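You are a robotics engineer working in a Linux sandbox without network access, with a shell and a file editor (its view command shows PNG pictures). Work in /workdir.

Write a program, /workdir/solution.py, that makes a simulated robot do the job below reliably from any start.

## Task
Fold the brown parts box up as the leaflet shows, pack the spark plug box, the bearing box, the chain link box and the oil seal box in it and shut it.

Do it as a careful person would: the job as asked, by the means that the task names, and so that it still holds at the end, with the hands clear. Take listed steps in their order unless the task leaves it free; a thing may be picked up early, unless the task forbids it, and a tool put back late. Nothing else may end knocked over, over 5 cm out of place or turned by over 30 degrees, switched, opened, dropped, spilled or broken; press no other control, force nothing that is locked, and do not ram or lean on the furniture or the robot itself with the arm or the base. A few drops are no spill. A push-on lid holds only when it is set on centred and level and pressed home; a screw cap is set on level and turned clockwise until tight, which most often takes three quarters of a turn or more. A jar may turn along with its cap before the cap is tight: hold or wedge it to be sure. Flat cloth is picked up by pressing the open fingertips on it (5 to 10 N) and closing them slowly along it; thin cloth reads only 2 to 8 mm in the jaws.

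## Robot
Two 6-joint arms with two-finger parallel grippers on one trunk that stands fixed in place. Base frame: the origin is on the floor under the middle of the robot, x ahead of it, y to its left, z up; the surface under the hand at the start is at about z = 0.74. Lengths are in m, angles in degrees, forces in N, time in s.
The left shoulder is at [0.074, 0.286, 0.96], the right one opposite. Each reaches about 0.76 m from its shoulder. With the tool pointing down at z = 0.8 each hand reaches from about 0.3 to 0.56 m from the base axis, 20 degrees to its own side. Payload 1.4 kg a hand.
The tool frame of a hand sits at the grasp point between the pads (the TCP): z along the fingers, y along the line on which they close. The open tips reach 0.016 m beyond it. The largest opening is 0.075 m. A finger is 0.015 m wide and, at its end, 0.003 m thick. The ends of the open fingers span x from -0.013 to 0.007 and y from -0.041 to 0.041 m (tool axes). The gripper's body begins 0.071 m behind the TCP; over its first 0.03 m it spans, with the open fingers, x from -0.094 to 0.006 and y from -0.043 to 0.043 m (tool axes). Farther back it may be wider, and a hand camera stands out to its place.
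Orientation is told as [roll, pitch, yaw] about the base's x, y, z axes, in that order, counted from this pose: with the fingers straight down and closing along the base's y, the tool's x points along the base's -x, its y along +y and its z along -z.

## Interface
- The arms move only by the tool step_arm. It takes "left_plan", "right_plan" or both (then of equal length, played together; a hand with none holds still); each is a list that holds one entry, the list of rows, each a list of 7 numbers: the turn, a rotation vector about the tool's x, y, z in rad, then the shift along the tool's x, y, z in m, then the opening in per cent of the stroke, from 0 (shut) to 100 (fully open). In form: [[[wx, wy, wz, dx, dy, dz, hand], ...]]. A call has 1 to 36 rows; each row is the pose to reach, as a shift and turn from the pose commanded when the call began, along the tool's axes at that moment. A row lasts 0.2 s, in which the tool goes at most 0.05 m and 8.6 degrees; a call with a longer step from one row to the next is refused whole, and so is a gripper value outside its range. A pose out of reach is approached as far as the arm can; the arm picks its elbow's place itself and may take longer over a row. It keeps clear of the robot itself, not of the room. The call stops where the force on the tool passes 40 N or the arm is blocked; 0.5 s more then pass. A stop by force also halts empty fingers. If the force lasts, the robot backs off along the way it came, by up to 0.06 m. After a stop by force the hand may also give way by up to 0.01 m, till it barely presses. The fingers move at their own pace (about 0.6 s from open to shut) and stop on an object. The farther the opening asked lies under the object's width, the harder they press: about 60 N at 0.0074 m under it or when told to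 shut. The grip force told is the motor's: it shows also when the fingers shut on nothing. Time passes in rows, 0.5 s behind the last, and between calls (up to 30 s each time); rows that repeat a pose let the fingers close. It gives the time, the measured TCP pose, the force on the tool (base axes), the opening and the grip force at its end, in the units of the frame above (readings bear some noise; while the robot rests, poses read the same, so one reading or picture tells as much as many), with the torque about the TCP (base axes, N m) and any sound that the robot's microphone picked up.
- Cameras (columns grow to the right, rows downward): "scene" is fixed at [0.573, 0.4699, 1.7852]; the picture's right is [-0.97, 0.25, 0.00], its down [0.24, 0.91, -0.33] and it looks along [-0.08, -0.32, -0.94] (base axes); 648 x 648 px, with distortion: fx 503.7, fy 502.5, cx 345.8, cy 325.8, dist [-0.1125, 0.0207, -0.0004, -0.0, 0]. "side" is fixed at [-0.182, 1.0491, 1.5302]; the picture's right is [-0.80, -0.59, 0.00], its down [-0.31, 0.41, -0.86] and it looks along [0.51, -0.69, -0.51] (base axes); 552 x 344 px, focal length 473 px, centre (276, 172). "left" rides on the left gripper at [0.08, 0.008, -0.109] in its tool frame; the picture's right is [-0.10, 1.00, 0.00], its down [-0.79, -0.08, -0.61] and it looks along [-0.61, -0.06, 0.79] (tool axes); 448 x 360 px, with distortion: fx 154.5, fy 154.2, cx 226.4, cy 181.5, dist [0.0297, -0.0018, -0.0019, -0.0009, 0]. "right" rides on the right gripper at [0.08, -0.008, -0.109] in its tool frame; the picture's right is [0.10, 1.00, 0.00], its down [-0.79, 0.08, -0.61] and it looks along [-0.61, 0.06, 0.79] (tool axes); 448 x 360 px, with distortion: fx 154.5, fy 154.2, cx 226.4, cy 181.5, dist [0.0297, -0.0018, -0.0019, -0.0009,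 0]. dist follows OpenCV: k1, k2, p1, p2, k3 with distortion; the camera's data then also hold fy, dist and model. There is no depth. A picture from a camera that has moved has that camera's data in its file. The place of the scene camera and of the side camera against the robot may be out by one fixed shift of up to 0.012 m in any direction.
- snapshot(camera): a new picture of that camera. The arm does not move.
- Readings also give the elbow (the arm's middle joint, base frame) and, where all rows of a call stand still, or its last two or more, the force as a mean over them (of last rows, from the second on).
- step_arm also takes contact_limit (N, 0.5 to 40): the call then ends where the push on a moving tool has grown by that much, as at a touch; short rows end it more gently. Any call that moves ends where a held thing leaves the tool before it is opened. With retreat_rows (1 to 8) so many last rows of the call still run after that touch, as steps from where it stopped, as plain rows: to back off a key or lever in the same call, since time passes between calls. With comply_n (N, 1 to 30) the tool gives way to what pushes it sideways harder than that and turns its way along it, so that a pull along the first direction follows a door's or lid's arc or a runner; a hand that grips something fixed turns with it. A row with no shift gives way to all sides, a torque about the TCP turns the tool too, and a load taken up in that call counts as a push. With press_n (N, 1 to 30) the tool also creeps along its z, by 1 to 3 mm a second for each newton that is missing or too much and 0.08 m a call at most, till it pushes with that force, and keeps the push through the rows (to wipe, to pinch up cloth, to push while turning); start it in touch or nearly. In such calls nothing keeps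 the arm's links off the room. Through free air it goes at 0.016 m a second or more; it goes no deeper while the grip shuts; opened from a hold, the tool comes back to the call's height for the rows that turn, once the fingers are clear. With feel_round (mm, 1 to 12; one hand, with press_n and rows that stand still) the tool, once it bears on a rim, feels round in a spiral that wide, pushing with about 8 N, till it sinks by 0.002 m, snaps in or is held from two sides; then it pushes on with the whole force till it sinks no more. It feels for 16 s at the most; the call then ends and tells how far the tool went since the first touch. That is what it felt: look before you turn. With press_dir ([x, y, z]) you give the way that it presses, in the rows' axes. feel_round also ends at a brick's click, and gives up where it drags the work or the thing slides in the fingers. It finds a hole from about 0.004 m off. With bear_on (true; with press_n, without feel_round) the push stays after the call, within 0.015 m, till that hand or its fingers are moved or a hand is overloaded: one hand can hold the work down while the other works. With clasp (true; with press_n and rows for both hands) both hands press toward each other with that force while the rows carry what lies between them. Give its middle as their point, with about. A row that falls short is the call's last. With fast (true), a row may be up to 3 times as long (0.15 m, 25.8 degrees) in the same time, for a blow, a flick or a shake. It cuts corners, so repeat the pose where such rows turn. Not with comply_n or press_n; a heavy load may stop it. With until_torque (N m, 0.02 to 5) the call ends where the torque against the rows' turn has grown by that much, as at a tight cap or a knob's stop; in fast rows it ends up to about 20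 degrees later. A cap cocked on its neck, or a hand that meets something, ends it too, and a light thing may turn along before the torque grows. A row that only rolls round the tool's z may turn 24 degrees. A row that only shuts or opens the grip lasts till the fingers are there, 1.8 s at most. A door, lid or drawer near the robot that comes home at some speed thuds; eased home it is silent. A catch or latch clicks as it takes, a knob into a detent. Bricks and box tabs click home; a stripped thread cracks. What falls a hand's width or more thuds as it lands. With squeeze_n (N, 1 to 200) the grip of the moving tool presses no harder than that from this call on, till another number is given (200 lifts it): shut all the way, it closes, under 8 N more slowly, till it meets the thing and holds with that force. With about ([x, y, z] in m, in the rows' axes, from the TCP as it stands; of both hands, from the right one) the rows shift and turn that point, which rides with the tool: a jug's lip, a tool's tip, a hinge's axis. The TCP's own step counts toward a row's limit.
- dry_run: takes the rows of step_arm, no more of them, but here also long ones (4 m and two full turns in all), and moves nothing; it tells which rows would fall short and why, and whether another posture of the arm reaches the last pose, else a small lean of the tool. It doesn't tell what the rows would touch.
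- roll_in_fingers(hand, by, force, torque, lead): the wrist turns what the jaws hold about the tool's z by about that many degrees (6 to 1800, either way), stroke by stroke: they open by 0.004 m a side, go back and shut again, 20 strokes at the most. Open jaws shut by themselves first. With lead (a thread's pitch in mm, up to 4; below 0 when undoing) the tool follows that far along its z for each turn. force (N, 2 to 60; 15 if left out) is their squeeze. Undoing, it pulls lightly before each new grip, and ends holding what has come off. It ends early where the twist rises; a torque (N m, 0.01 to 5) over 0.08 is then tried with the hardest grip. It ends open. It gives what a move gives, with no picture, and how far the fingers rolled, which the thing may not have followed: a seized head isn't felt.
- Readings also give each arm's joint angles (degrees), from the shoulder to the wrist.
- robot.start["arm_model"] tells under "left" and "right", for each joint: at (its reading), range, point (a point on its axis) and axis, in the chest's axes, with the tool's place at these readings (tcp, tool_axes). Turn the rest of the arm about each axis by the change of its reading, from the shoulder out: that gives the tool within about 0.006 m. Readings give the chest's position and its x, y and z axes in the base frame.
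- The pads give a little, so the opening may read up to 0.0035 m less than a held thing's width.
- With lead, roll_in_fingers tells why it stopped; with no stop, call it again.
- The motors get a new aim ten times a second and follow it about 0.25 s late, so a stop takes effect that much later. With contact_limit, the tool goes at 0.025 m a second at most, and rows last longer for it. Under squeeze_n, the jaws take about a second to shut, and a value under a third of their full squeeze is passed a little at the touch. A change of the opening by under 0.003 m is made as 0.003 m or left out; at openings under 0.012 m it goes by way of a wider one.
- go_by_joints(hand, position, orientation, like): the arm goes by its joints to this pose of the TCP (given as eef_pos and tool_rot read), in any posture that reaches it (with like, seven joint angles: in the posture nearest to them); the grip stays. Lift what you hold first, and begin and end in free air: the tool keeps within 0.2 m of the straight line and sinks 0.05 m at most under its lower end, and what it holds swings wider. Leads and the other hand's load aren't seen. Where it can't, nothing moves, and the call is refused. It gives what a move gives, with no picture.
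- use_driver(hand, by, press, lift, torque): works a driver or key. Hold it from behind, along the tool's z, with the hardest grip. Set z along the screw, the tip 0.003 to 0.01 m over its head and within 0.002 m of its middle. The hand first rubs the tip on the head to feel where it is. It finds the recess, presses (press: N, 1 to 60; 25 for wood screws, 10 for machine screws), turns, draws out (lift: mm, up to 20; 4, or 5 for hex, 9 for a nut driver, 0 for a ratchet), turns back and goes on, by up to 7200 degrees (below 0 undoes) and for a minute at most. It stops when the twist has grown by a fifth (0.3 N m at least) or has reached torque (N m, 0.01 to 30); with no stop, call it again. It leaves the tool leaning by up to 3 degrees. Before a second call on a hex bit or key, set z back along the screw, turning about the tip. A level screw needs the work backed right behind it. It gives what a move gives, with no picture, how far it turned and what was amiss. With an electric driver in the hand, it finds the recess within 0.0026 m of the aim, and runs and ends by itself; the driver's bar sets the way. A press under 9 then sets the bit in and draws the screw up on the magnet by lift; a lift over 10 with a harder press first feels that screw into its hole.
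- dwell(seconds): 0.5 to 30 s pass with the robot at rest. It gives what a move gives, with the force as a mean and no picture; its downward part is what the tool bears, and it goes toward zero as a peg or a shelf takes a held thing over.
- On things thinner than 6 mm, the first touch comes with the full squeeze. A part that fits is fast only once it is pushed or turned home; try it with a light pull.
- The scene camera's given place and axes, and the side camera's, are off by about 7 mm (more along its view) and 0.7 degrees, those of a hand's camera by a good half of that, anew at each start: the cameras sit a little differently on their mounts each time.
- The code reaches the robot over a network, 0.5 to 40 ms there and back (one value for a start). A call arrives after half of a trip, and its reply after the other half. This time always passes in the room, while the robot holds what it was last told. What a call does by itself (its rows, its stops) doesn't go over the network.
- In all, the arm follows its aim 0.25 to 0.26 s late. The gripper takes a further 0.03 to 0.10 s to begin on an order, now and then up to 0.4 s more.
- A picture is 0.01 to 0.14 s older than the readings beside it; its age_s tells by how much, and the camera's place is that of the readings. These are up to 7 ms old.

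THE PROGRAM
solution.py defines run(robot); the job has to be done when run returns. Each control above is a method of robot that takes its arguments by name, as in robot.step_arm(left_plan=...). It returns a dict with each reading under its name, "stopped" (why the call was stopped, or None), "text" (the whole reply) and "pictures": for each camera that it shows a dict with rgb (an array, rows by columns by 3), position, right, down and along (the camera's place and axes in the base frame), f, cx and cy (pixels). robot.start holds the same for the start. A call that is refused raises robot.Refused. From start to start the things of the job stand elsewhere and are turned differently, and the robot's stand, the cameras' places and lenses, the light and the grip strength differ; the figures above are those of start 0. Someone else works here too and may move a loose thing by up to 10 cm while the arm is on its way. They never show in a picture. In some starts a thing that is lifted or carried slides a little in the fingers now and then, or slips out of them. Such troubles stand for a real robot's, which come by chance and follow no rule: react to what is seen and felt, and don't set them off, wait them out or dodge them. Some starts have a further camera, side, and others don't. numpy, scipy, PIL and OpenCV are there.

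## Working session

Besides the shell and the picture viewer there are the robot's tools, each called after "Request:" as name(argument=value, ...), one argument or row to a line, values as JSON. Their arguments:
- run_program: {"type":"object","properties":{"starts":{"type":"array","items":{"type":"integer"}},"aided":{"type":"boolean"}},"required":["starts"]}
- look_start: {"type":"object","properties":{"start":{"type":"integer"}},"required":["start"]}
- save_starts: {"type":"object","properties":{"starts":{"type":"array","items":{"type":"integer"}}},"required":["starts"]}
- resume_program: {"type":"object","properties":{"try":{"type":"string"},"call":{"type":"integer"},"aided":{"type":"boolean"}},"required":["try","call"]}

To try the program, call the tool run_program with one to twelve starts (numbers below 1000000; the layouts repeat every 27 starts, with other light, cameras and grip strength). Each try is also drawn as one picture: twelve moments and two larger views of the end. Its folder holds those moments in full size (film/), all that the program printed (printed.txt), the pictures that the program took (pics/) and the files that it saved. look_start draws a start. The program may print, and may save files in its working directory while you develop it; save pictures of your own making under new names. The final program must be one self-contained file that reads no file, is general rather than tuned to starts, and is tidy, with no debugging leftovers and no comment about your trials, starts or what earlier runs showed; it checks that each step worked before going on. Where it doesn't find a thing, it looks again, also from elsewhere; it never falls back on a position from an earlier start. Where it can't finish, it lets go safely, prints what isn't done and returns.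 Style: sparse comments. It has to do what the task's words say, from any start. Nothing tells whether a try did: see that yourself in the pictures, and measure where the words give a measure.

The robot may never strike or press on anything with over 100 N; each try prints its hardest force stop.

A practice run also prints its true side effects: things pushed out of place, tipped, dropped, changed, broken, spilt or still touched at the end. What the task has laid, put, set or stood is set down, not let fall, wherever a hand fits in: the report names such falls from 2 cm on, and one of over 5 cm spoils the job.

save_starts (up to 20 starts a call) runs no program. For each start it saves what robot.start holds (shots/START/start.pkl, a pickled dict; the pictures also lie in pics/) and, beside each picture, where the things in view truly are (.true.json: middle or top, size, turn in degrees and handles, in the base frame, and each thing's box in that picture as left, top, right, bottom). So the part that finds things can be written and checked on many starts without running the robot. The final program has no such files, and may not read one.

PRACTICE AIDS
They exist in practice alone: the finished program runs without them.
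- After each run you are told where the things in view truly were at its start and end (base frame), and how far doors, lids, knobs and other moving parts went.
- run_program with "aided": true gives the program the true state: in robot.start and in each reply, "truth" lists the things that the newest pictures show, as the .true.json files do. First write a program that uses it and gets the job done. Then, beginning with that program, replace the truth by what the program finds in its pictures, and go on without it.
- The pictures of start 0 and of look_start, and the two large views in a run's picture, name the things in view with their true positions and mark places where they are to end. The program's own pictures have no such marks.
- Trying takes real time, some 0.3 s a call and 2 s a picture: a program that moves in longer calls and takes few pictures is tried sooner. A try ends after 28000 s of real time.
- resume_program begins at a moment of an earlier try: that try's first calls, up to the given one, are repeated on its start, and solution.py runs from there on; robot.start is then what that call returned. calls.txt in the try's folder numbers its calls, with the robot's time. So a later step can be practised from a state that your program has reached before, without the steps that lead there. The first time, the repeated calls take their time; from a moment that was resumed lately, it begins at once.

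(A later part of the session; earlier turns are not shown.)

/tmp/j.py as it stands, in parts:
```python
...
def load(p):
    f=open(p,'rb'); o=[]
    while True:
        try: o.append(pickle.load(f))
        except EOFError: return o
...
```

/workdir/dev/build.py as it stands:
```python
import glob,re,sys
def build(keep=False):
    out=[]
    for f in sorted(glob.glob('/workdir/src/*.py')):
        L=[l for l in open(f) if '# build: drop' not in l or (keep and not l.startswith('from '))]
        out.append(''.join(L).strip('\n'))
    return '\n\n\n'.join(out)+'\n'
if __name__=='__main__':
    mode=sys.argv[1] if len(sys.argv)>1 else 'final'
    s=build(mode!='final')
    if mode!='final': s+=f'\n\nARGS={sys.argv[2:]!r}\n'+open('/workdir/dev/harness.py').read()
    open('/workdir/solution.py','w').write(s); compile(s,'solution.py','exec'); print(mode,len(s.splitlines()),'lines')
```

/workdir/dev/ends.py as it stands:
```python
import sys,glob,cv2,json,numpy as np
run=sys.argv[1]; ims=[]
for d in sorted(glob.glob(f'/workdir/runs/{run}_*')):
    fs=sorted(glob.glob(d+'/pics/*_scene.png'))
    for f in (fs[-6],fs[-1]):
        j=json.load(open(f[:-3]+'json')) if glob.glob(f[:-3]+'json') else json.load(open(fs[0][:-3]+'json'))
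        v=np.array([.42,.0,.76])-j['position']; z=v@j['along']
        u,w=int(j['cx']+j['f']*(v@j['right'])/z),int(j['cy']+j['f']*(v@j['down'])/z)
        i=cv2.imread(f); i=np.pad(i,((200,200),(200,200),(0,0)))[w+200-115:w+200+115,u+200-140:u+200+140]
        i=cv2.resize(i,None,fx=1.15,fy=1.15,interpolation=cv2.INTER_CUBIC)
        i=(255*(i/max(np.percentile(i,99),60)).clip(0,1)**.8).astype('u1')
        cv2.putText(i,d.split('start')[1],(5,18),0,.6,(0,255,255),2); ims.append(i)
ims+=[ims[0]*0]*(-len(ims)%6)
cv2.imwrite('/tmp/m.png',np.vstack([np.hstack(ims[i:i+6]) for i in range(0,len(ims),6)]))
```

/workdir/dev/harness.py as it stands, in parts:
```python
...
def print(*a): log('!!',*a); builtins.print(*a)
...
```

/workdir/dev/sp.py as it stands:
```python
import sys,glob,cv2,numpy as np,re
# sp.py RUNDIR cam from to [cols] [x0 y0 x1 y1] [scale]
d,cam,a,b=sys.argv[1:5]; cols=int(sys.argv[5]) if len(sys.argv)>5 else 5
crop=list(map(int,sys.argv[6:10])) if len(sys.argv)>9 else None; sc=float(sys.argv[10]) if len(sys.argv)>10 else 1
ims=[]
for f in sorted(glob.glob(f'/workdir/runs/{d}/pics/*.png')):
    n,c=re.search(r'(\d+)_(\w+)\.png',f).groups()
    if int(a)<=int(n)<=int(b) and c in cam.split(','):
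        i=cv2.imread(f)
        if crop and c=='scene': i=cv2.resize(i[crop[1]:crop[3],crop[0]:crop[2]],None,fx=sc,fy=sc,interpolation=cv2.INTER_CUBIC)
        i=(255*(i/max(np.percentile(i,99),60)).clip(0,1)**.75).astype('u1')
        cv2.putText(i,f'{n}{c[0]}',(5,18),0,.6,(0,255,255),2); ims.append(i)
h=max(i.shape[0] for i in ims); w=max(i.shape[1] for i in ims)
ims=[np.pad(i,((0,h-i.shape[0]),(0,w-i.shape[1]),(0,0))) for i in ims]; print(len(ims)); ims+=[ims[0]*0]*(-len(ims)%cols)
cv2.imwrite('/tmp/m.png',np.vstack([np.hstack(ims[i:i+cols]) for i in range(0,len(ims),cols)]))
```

```bash
cd /workdir && cp solution.py dev/final_102.py && rm -rf dev/src_102 && cp -r src dev/src_102 && python dev/ends.py 102; grep -n go_by runs/102_start144/calls.txt runs/102_start145/calls.txt
```

```text
runs/102_start144/calls.txt:260:260 392.9 s go_by_joints
runs/102_start144/calls.txt:261:261 393.7 s go_by_joints
runs/102_start144/calls.txt:308:308 478.5 s go_by_joints
runs/102_start144/calls.txt:309:309 479.2 s go_by_joints
runs/102_start144/calls.txt:367:367 582.1 s go_by_joints
runs/102_start144/calls.txt:368:368 582.9 s go_by_joints
runs/102_start144/calls.txt:519:519 831.9 s go_by_joints
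runs/102_start144/calls.txt:520:520 832.6 s go_by_joints
runs/102_start145/calls.txt:129:129 213.1 s go_by_joints
runs/102_start145/calls.txt:130:130 213.8 s go_by_joints
runs/102_start145/calls.txt:349:349 553.3 s go_by_joints
runs/102_start145/calls.txt:350:350 554.1 s go_by_joints
runs/102_start145/calls.txt:368:368 585.0 s go_by_joints
runs/102_start145/calls.txt:369:369 585.7 s go_by_joints
```

View /tmp/m.png

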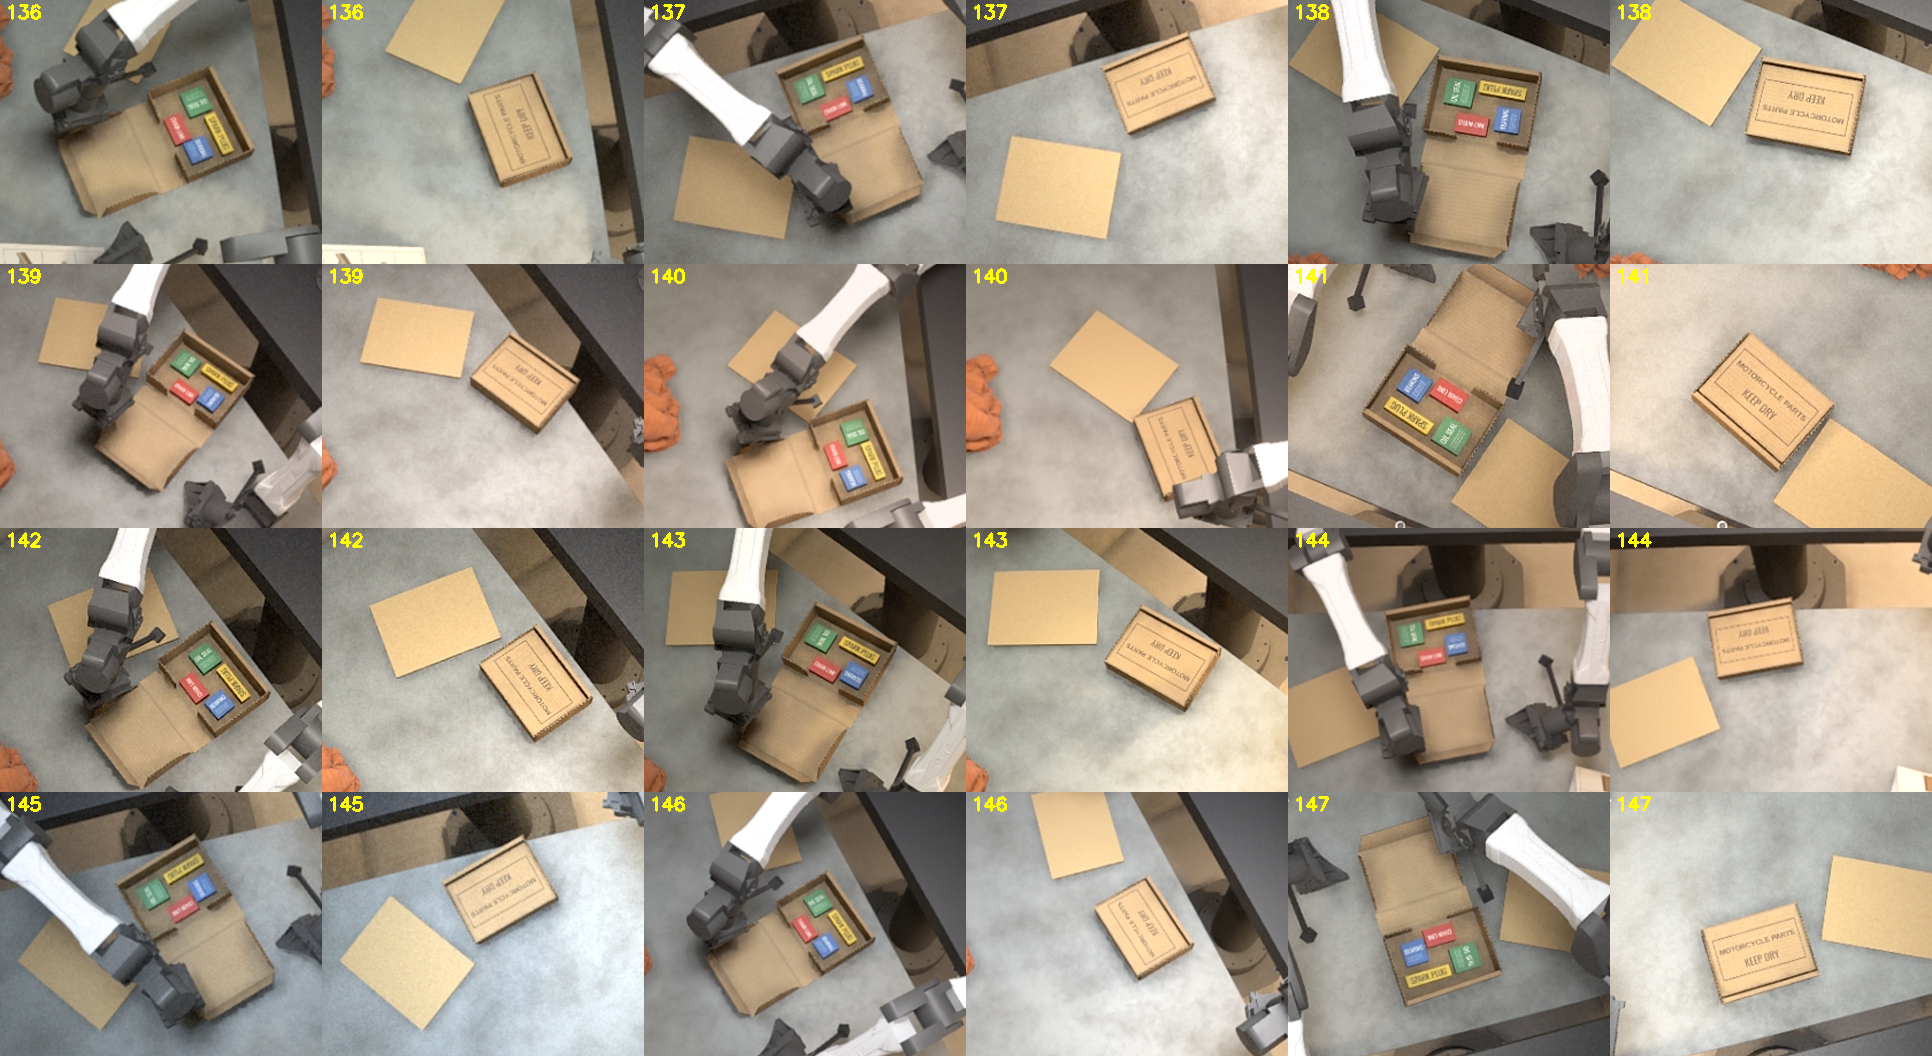

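```bash
cd /workdir && python dev/sp.py 102_start144 left,right,scene 245 345 5 200 200 450 420 1.6; sed -n '/FOLD THE RIGHT SIDE/,/FOLD THE LEFT FRONT/p' runs/099_start118/log.txt | cut -c1-200
```

```text
22
92 t=155 cpu=31 FOLD THE RIGHT SIDE
 96 stay box(456,117,-102) err(1,-6,0.5) Ls=86/86 Lfe=-37/-38 Lbe=-38/-38 m 53 21 [2 2 1]
 100 hold box(456,117,-102) err(1,-6,0.4) Ls=86/86 Lfe=-37/-38 Lbe=-38/-38 m 51 22 [2 2 1]
 107 fold_side box(456,116,-101) err(1,-6,0.5) Ls=87/86 Lfe=-37/-38 Lbe=-38/-38 Rs=2/12 m 43 -4 13 [1 3 2] [ 0 -2  0]
 114 fold_side box(456,117,-102) err(0,-6,0.3) Ls=86/86 Lfe=-38/-38 Lbe=-37/-38 Rs=2/37 m 44 -7 -4 [ 1  2 -4] [0 0 0]
 121 fold_side box(456,117,-102) err(0,-6,0.3) Ls=86/86 Lfe=-38/-38 Lbe=-37/-38 Rs=2/38 m 44 -6 -3 [ 2  2 -4] [0 0 0]
!! fold the right side: the side won't come off the table
 131 inspect box(456,118,-102) err(-1,-6,0.0) Ls=87/86 Lfe=-38/-38 Lbe=-37/-38 Rs=5/35 m 72
 137 inspect box(457,118,-102) err(-0,-6,-0.0) Ls=87/86 Lfe=-38/-38 Lbe=-37/-38 Rs=22/35 m 68 44 28 [-1  1  1] [0 2 1]
137 t=227 cpu=40 FOLD THE RIGHT SIDE
 141 stay box(456,119,-102) err(-1,-6,-0.2) Ls=87/86 Lfe=-38/-38 Lbe=-38/-38 Rs=22/35 m 48 10 [ 0 -2  0]
 145 hold box(456,118,-102) err(-1,-6,-0.1) Ls=87/86 Lfe=-38/-38 Lbe=-37/-38 Rs=23/35 m 47 11 [ 0 -1  1]
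 151 fold_side box(456,117,-102) err(1,-6,0.2) Ls=87/86 Lfe=-38/-38 Lbe=-38/-38 Rs=86/88 Rfe=-40/-40 Rbe=-39/-40 m 55 28 [-1  0  3]
151 t=253 cpu=44 FOLD THE LEFT FRONT EAR
```

View /tmp/m.png

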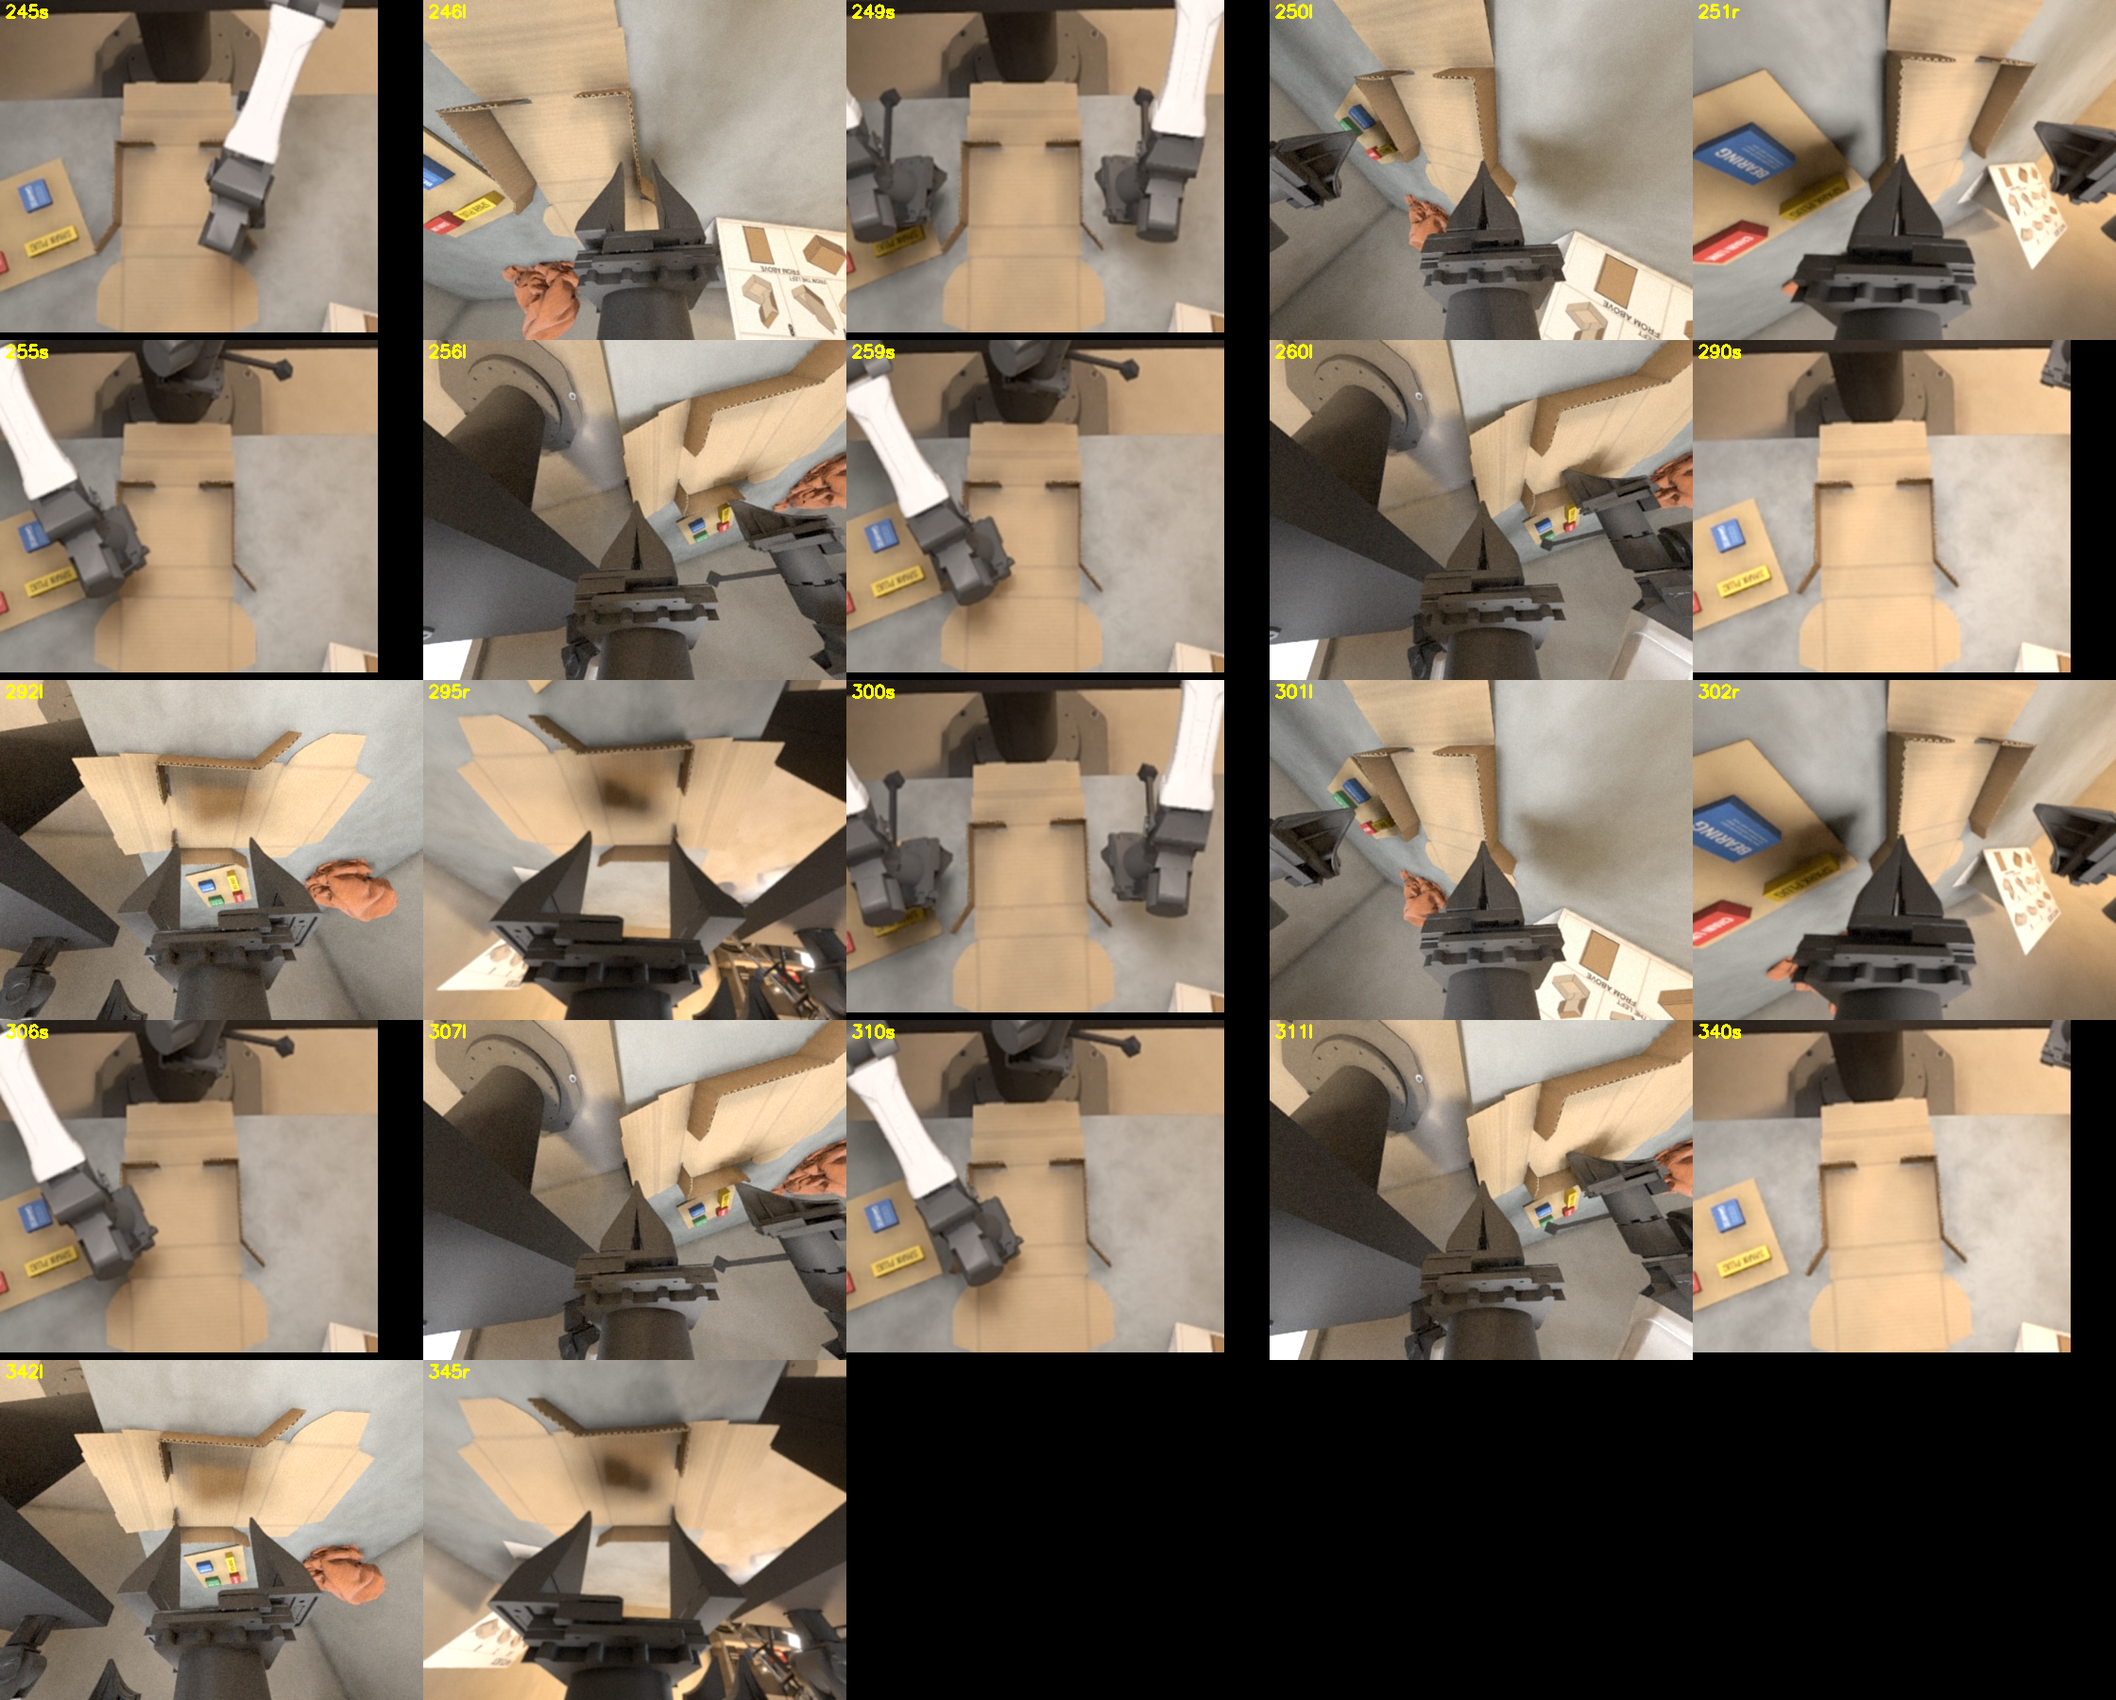

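```bash
cd /workdir && python dev/build.py dev trace && cat > /tmp/ear.py <<'E'
import pickle,glob
rows=[]
for d in sorted(glob.glob('/workdir/runs/09[6-9]_*')):
    try: P=pickle.load(open(d+'/pics.pkl','rb'))
    except Exception: continue
    for p in P:
        if 'side' in p['step'] and p['side']==1 and 'fitA' in p:
            s=-1 if 'left' in p['step'] else 1; t=p['true']
            if list(p['expect'])==[('side',s)]: rows.append((t[('side',s)],round(p['fitA'][('side',s)]),p['expect'][('side',s)],t.get(('front ear',s)),t.get(('back ear',s)),d[-12:],p['n'],s))
for r in sorted(rows): print(*r)
E
python /tmp/ear.py; cat dev/re_look.py
```

```text
dev 2032 lines
2.2 0 0 0.0 0.1 /098_start86 106 1
7.5 0 0 0.1 0.1 098_start107 106 1
11.0 1 0 0.1 0.1 099_start123 134 1
11.5 1 0 0.1 0.1 099_start110 185 1
11.8 2 0 0.0 0.1 099_start118 107 1
14.5 13 15 0.0 0.0 /098_start86 85 -1
15.3 14 15 0.1 0.1 099_start117 155 1
15.3 15 15 0.0 0.1 099_start112 106 1
15.5 13 15 0.1 0.1 099_start115 85 -1
15.9 15 15 0.0 0.1 099_start121 158 1
15.9 15 15 0.0 0.1 099_start122 140 1
16.1 14 15 0.0 0.1 098_start107 85 -1
16.2 14 15 0.1 0.1 099_start118 86 -1
16.3 15 15 0.1 0.1 099_start119 143 1
16.5 15 15 0.1 0.0 /098_start81 106 1
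16.6 14 15 0.1 0.0 099_start123 113 -1
16.6 14 15 0.1 0.1 098_start109 84 -1
16.6 15 15 0.1 0.0 098_start104 182 1
16.7 14 15 0.1 0.1 099_start122 119 -1
16.8 15 15 0.1 0.2 098_start104 161 -1
16.9 14 15 0.0 0.1 099_start114 85 -1
16.9 14 15 0.1 0.1 /098_start81 85 -1
17.0 15 15 0.1 0.1 099_start110 164 -1
17.2 15 15 0.1 0.1 099_start115 106 1
17.3 15 15 0.1 0.1 099_start116 173 1
17.4 14 15 0.0 0.1 098_start102 137 -1
17.4 15 15 0.1 0.0 099_start112 85 -1
17.5 15 15 0.1 0.1 098_start109 105 1
17.6 14 15 0.1 0.1 099_start121 137 -1
17.8 15 15 0.0 0.1 098_start102 158 1
17.9 14 15 0.0 0.1 099_start119 122 -1
17.9 14 15 0.1 0.1 099_start120 105 -1
18.0 15 15 0.0 0.1 099_start116 152 -1
18.1 15 15 0.0 0.1 099_start114 106 1
18.3 15 15 0.1 0.0 099_start117 134 -1
18.4 15 15 0.1 0.1 099_start120 126 1
28.2 17 15 0.0 0.1 /098_start86 113 1
34.9 22 4.909576912986671 0.0 0.1 099_start118 136 1
35.8 35 0 0.1 0.1 098_start107 113 1
36.9 1 0 0.1 0.1 099_start110 192 1
37.0 2 0 0.0 0.1 099_start118 114 1
37.4 40 0 0.1 0.1 099_start110 199 1
37.5 2 0 0.0 0.1 099_start118 121 1
38.8 22 0 0.1 0.1 099_start123 141 1
"""re_look.py RUN n : replays the look that ended at call n, and draws the edges"""
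import sys; sys.path[:0]=['/workdir/dev','/workdir/src']
from show import *
from j_run import *
def pic(r):
    p=Picture({**r['data'],'rgb':rgb(r)},r['T'],r['slack'],r['pivot']); m=cv2.imdecode(r['mask'],0).astype('f4'); p.robot=np.where(m>=255,1e6,m*8).astype('f4'); p.rec=r; return p
def group(R,n):
    last=[r for r in R if r['n']==n][-1]; return [r for r in R if r.get('fitA') is not None and n-12<r['n']<=n and r['fitA']==last['fitA']]
def draw(p,B,A,k=2):
    i=rgb(p.rec)[...,::-1]; i=(255*(i/max(np.percentile(i,99),60)).clip(0,1)**.75).astype('u1'); e=Edges(p,frames_of(B,A)); c=e.find(2); px=p.project(e.points)
    if p.rec['side'] is None:
        o=p.project(apply(B,(0,30,20)))-(112,90); k=4; i=cv2.getRectSubPix(i,(224,180),tuple(map(float,o+(111.5,89.5)))); px=px-o
    i=cv2.resize(i,None,fx=k,fy=k,interpolation=cv2.INTER_CUBIC)
    for q,v in zip(px,c): cv2.circle(i,tuple(int(x) for x in (q+.5)*k),2,(0,255,0) if v>.35 else (0,0,255),-1)
    return i
if __name__=='__main__':
    G=group(load(sys.argv[1]),int(sys.argv[2])); P=[pic(r) for r in G]; r=G[-1]
    b=Bench.__new__(Bench); b.B=r['B']; b.angles=dict(r['angles']); b.fixed=set()
    b.locate(P,r['expect']); print({k:round(v) for k,v in b.angles.items() if abs(v)>2},merits(P,b.B,b.angles))
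    ims=[draw(p,b.B,b.angles) for p in P]
    for k in r['expect'] or ():
        print(k); a=range(*SWING[k if k in SWING else k[0]],5); print(vec(*a).astype(int)); print(np.array([merits(P,b.B,{**b.angles,k:x}) for x in a]).T.round().astype(int))
    A={**b.angles,**(r['expect'] or {})}; ims+=[draw(p,b.B,A) for p in P]; sheet(ims,len(P))
```

Request:
run_program(
  starts=[144,140],
  aided=true,
)

```text
start 144: the program ran to its end; ended at 898 s after 539 calls; force stops 0; side effects: none; picture: runs/103_start144/film.png
truly, at the start (base frame, m): brown parts box middle [0.494, 0.107, 0.741], turned 2.0 degrees; spark plug box middle [0.557, -0.187, 0.76], turned -159.0 degrees; brown parts box inside top [0.494, 0.109, 0.743], turned 2.0 degrees; bearing box middle [0.478, -0.217, 0.758], turned -159.0 degrees; chain link box middle [0.599, -0.295, 0.758], turned -159.0 degrees; oil seal box middle [0.519, -0.326, 0.757], turned -159.0 degrees; brown parts box left side middle [0.372, 0.102, 0.741], turned to 0.0 degrees (shut 90.0, open 0.0); brown parts box left front ear middle [0.376, 0.004, 0.741], turned to -0.0 degrees (shut 90.0, open 0.0); brown parts box left back ear middle [0.368, 0.198, 0.741], turned to 0.0 degrees (shut 90.0, open 0.0); brown parts box front wall middle [0.498, 0.01, 0.741], turned to -0.0 degrees (shut 90.0, open 0.0); brown parts box left lid wing middle [0.374, 0.294, 0.741], turned to 0.0 degrees (shut 90.0, open 0.0); brown parts box wall top middle [0.499, -0.019, 0.741], turned to -0.0 degrees (shut 90.0, open 0.0); brown parts box back wall middle [0.49, 0.204, 0.741], turned to -0.0 degrees (shut 90.0, open 0.0); brown parts box inner wall middle [0.5, -0.048, 0.741], turned to -0.0 degrees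 (shut 90.0, open 0.0); brown parts box lid middle [0.486, 0.296, 0.741], turned to 0.0 degrees (shut 90.0, open 0.0); brown parts box right side middle [0.616, 0.112, 0.741], turned to 0.0 degrees (shut 90.0, open 0.0)
truly, at the end (base frame, m): brown parts box middle [0.373, -0.024, 0.741], turned -80.0 degrees; spark plug box middle [0.335, 0.0, 0.754], turned 9.0 degrees; brown parts box inside top [0.375, -0.023, 0.743], turned -80.0 degrees; bearing box middle [0.386, 0.026, 0.752], turned -80.0 degrees; chain link box middle [0.413, -0.027, 0.752], turned 9.0 degrees; oil seal box middle [0.363, -0.079, 0.751], turned 11.0 degrees; brown parts box right front ear middle [0.317, -0.1, 0.766], turned to 89.6 degrees (shut 90.0, open 0.0); brown parts box right side middle [0.389, -0.118, 0.767], turned to 91.5 degrees (shut 90.0, open 0.0); brown parts box right lid wing middle [0.393, -0.112, 0.77], turned to 94.3 degrees (shut 90.0, open 0.0); brown parts box wall top middle [0.306, -0.035, 0.792], turned to 92.1 degrees (shut 90.0, open 0.0); brown parts box left side middle [0.357, 0.071, 0.767], turned to 90.4 degrees (shut 90.0, open 0.0); brown parts box left lid wing middle [0.363, 0.066, 0.77], turned to 94.9 degrees (shut 90.0, open 0.0); brown parts box front wall middle [0.302, -0.035, 0.767], turned to 89.5 degrees (shut 90.0, open 0.0); brown parts box inner wall middle [0.309, -0.034, 0.767], turned to 87.1 degrees (shut 90.0, open 0.0); brown parts box lid flap middle [0.314, -0.033, 0.765], turned to 84.6 degrees (shut 90.0, open 0.0); brown parts box left front ear middle [0.295, 0.031, 0.767], turned to 89.6 degrees (shut 90.0, open 0.0)
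truly, parts that move: brown parts box left side turns from 90 (shut) to 0 (open) degrees: 0 at the start, 0 to 161.3 on the way, 90.4 at the end; brown parts box left front ear turns from 90 (shut) to 0 (open) degrees: -0 at the start, -78.9 to 157.3 on the way, 89.6 at the end; brown parts box left back ear turns from 90 (shut) to 0 (open) degrees: 0 at the start, -78.9 to 159.5 on the way, 89.5 at the end; brown parts box front wall turns from 90 (shut) to 0 (open) degrees: -0 at the start, -0 to 90.5 on the way, 89.5 at the end; brown parts box left lid wing turns from 90 (shut) to 0 (open) degrees: 0 at the start, 0 to 172 on the way, 94.9 at the end; brown parts box wall top turns from 90 (shut) to 0 (open) degrees: -0 at the start, -0 to 98.1 on the way, 92.1 at the end; brown parts box back wall turns from 90 (shut) to 0 (open) degrees: -0 at the start, -1.3 to 90.5 on the way, 87.7 at the end; brown parts box inner wall turns from 90 (shut) to 0 (open) degrees: -0 at the start, -0.1 to 102.9 on the way, 87.1 at the end

start 140: the program ran to its end; ended at 995 s after 534 calls; force stops 0; side effects: none; picture: runs/103_start140/film.png
truly, at the start (base frame, m): brown parts box middle [0.436, 0.222, 0.741], turned -100.0 degrees; spark plug box middle [0.445, -0.021, 0.76], turned -131.0 degrees; brown parts box inside top [0.438, 0.221, 0.743], turned -100.0 degrees; bearing box middle [0.389, -0.086, 0.758], turned -131.0 degrees; chain link box middle [0.533, -0.097, 0.758], turned -131.0 degrees; oil seal box middle [0.477, -0.161, 0.757], turned -131.0 degrees; brown parts box front wall middle [0.34, 0.238, 0.741], turned to -0.0 degrees (shut 90.0, open 0.0); brown parts box wall top middle [0.312, 0.243, 0.741], turned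 to -0.0 degrees (shut 90.0, open 0.0); brown parts box inner wall middle [0.284, 0.248, 0.741], turned to -0.0 degrees (shut 90.0, open 0.0); brown parts box right front ear middle [0.319, 0.118, 0.741], turned to -0.0 degrees (shut 90.0, open 0.0); brown parts box right side middle [0.415, 0.101, 0.741], turned to 0.0 degrees (shut 90.0, open 0.0); order board middle [0.459, -0.093, 0.744], turned -131.0 degrees; brown parts box back wall middle [0.532, 0.205, 0.741], turned to -0.0 degrees (shut 90.0, open 0.0); brown parts box left front ear middle [0.36, 0.358, 0.741], turned to -0.0 degrees (shut 90.0, open 0.0); brown parts box left side middle [0.456, 0.342, 0.741], turned to 0.0 degrees (shut 90.0, open 0.0); brown parts box right back ear middle [0.511, 0.085, 0.741], turned to 0.0 degrees (shut 90.0, open 0.0)
truly, at the end (base frame, m): brown parts box middle [0.33, 0.124, 0.741], turned -75.0 degrees; spark plug box middle [0.291, 0.153, 0.754], turned 14.0 degrees; brown parts box inside top [0.332, 0.124, 0.743], turned -75.0 degrees; bearing box middle [0.338, 0.186, 0.752], turned -162.0 degrees; chain link box middle [0.372, 0.125, 0.752], turned 13.0 degrees; oil seal box middle [0.322, 0.073, 0.751], turned 13.0 degrees; brown parts box left side middle [0.306, 0.217, 0.767], turned to 89.9 degrees (shut 90.0, open 0.0); brown parts box left lid wing middle [0.312, 0.212, 0.77], turned to 94.8 degrees (shut 90.0, open 0.0); brown parts box left front ear middle [0.247, 0.171, 0.767], turned to 89.6 degrees (shut 90.0, open 0.0); brown parts box left back ear middle [0.379, 0.207, 0.767], turned to 89.5 degrees (shut 90.0, open 0.0); brown parts box wall top middle [0.264, 0.106, 0.793], turned to 88.3 degrees (shut 90.0, open 0.0); brown parts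 box lid middle [0.337, 0.126, 0.789], turned to 95.1 degrees (shut 90.0, open 0.0); brown parts box inner wall middle [0.268, 0.107, 0.768], turned to 90.8 degrees (shut 90.0, open 0.0); brown parts box front wall middle [0.261, 0.105, 0.767], turned to 89.4 degrees (shut 90.0, open 0.0); brown parts box lid flap middle [0.272, 0.108, 0.765], turned to 84.6 degrees (shut 90.0, open 0.0); brown parts box back wall middle [0.4, 0.142, 0.767], turned to 87.7 degrees (shut 90.0, open 0.0)
truly, parts that move: brown parts box front wall turns from 90 (shut) to 0 (open) degrees: -0 at the start, -0 to 90.6 on the way, 89.4 at the end; brown parts box wall top turns from 90 (shut) to 0 (open) degrees: -0 at the start, -0 to 97.9 on the way, 88.3 at the end; brown parts box inner wall turns from 90 (shut) to 0 (open) degrees: -0 at the start, -0 to 109.7 on the way, 90.8 at the end; brown parts box right front ear turns from 90 (shut) to 0 (open) degrees: -0 at the start, -76.2 to 158.9 on the way, 89.6 at the end; brown parts box right side turns from 90 (shut) to 0 (open) degrees: 0 at the start, 0 to 160.4 on the way, 91.5 at the end; brown parts box back wall turns from 90 (shut) to 0 (open) degrees: -0 at the start, -19.1 to 90.5 on the way, 87.7 at the end; brown parts box left front ear turns from 90 (shut) to 0 (open) degrees: -0 at the start, -78.6 to 155.2 on the way, 89.6 at the end; brown parts box left side turns from 90 (shut) to 0 (open) degrees: 0 at the start, 0 to 161.1 on the way, 89.9 at the end
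```

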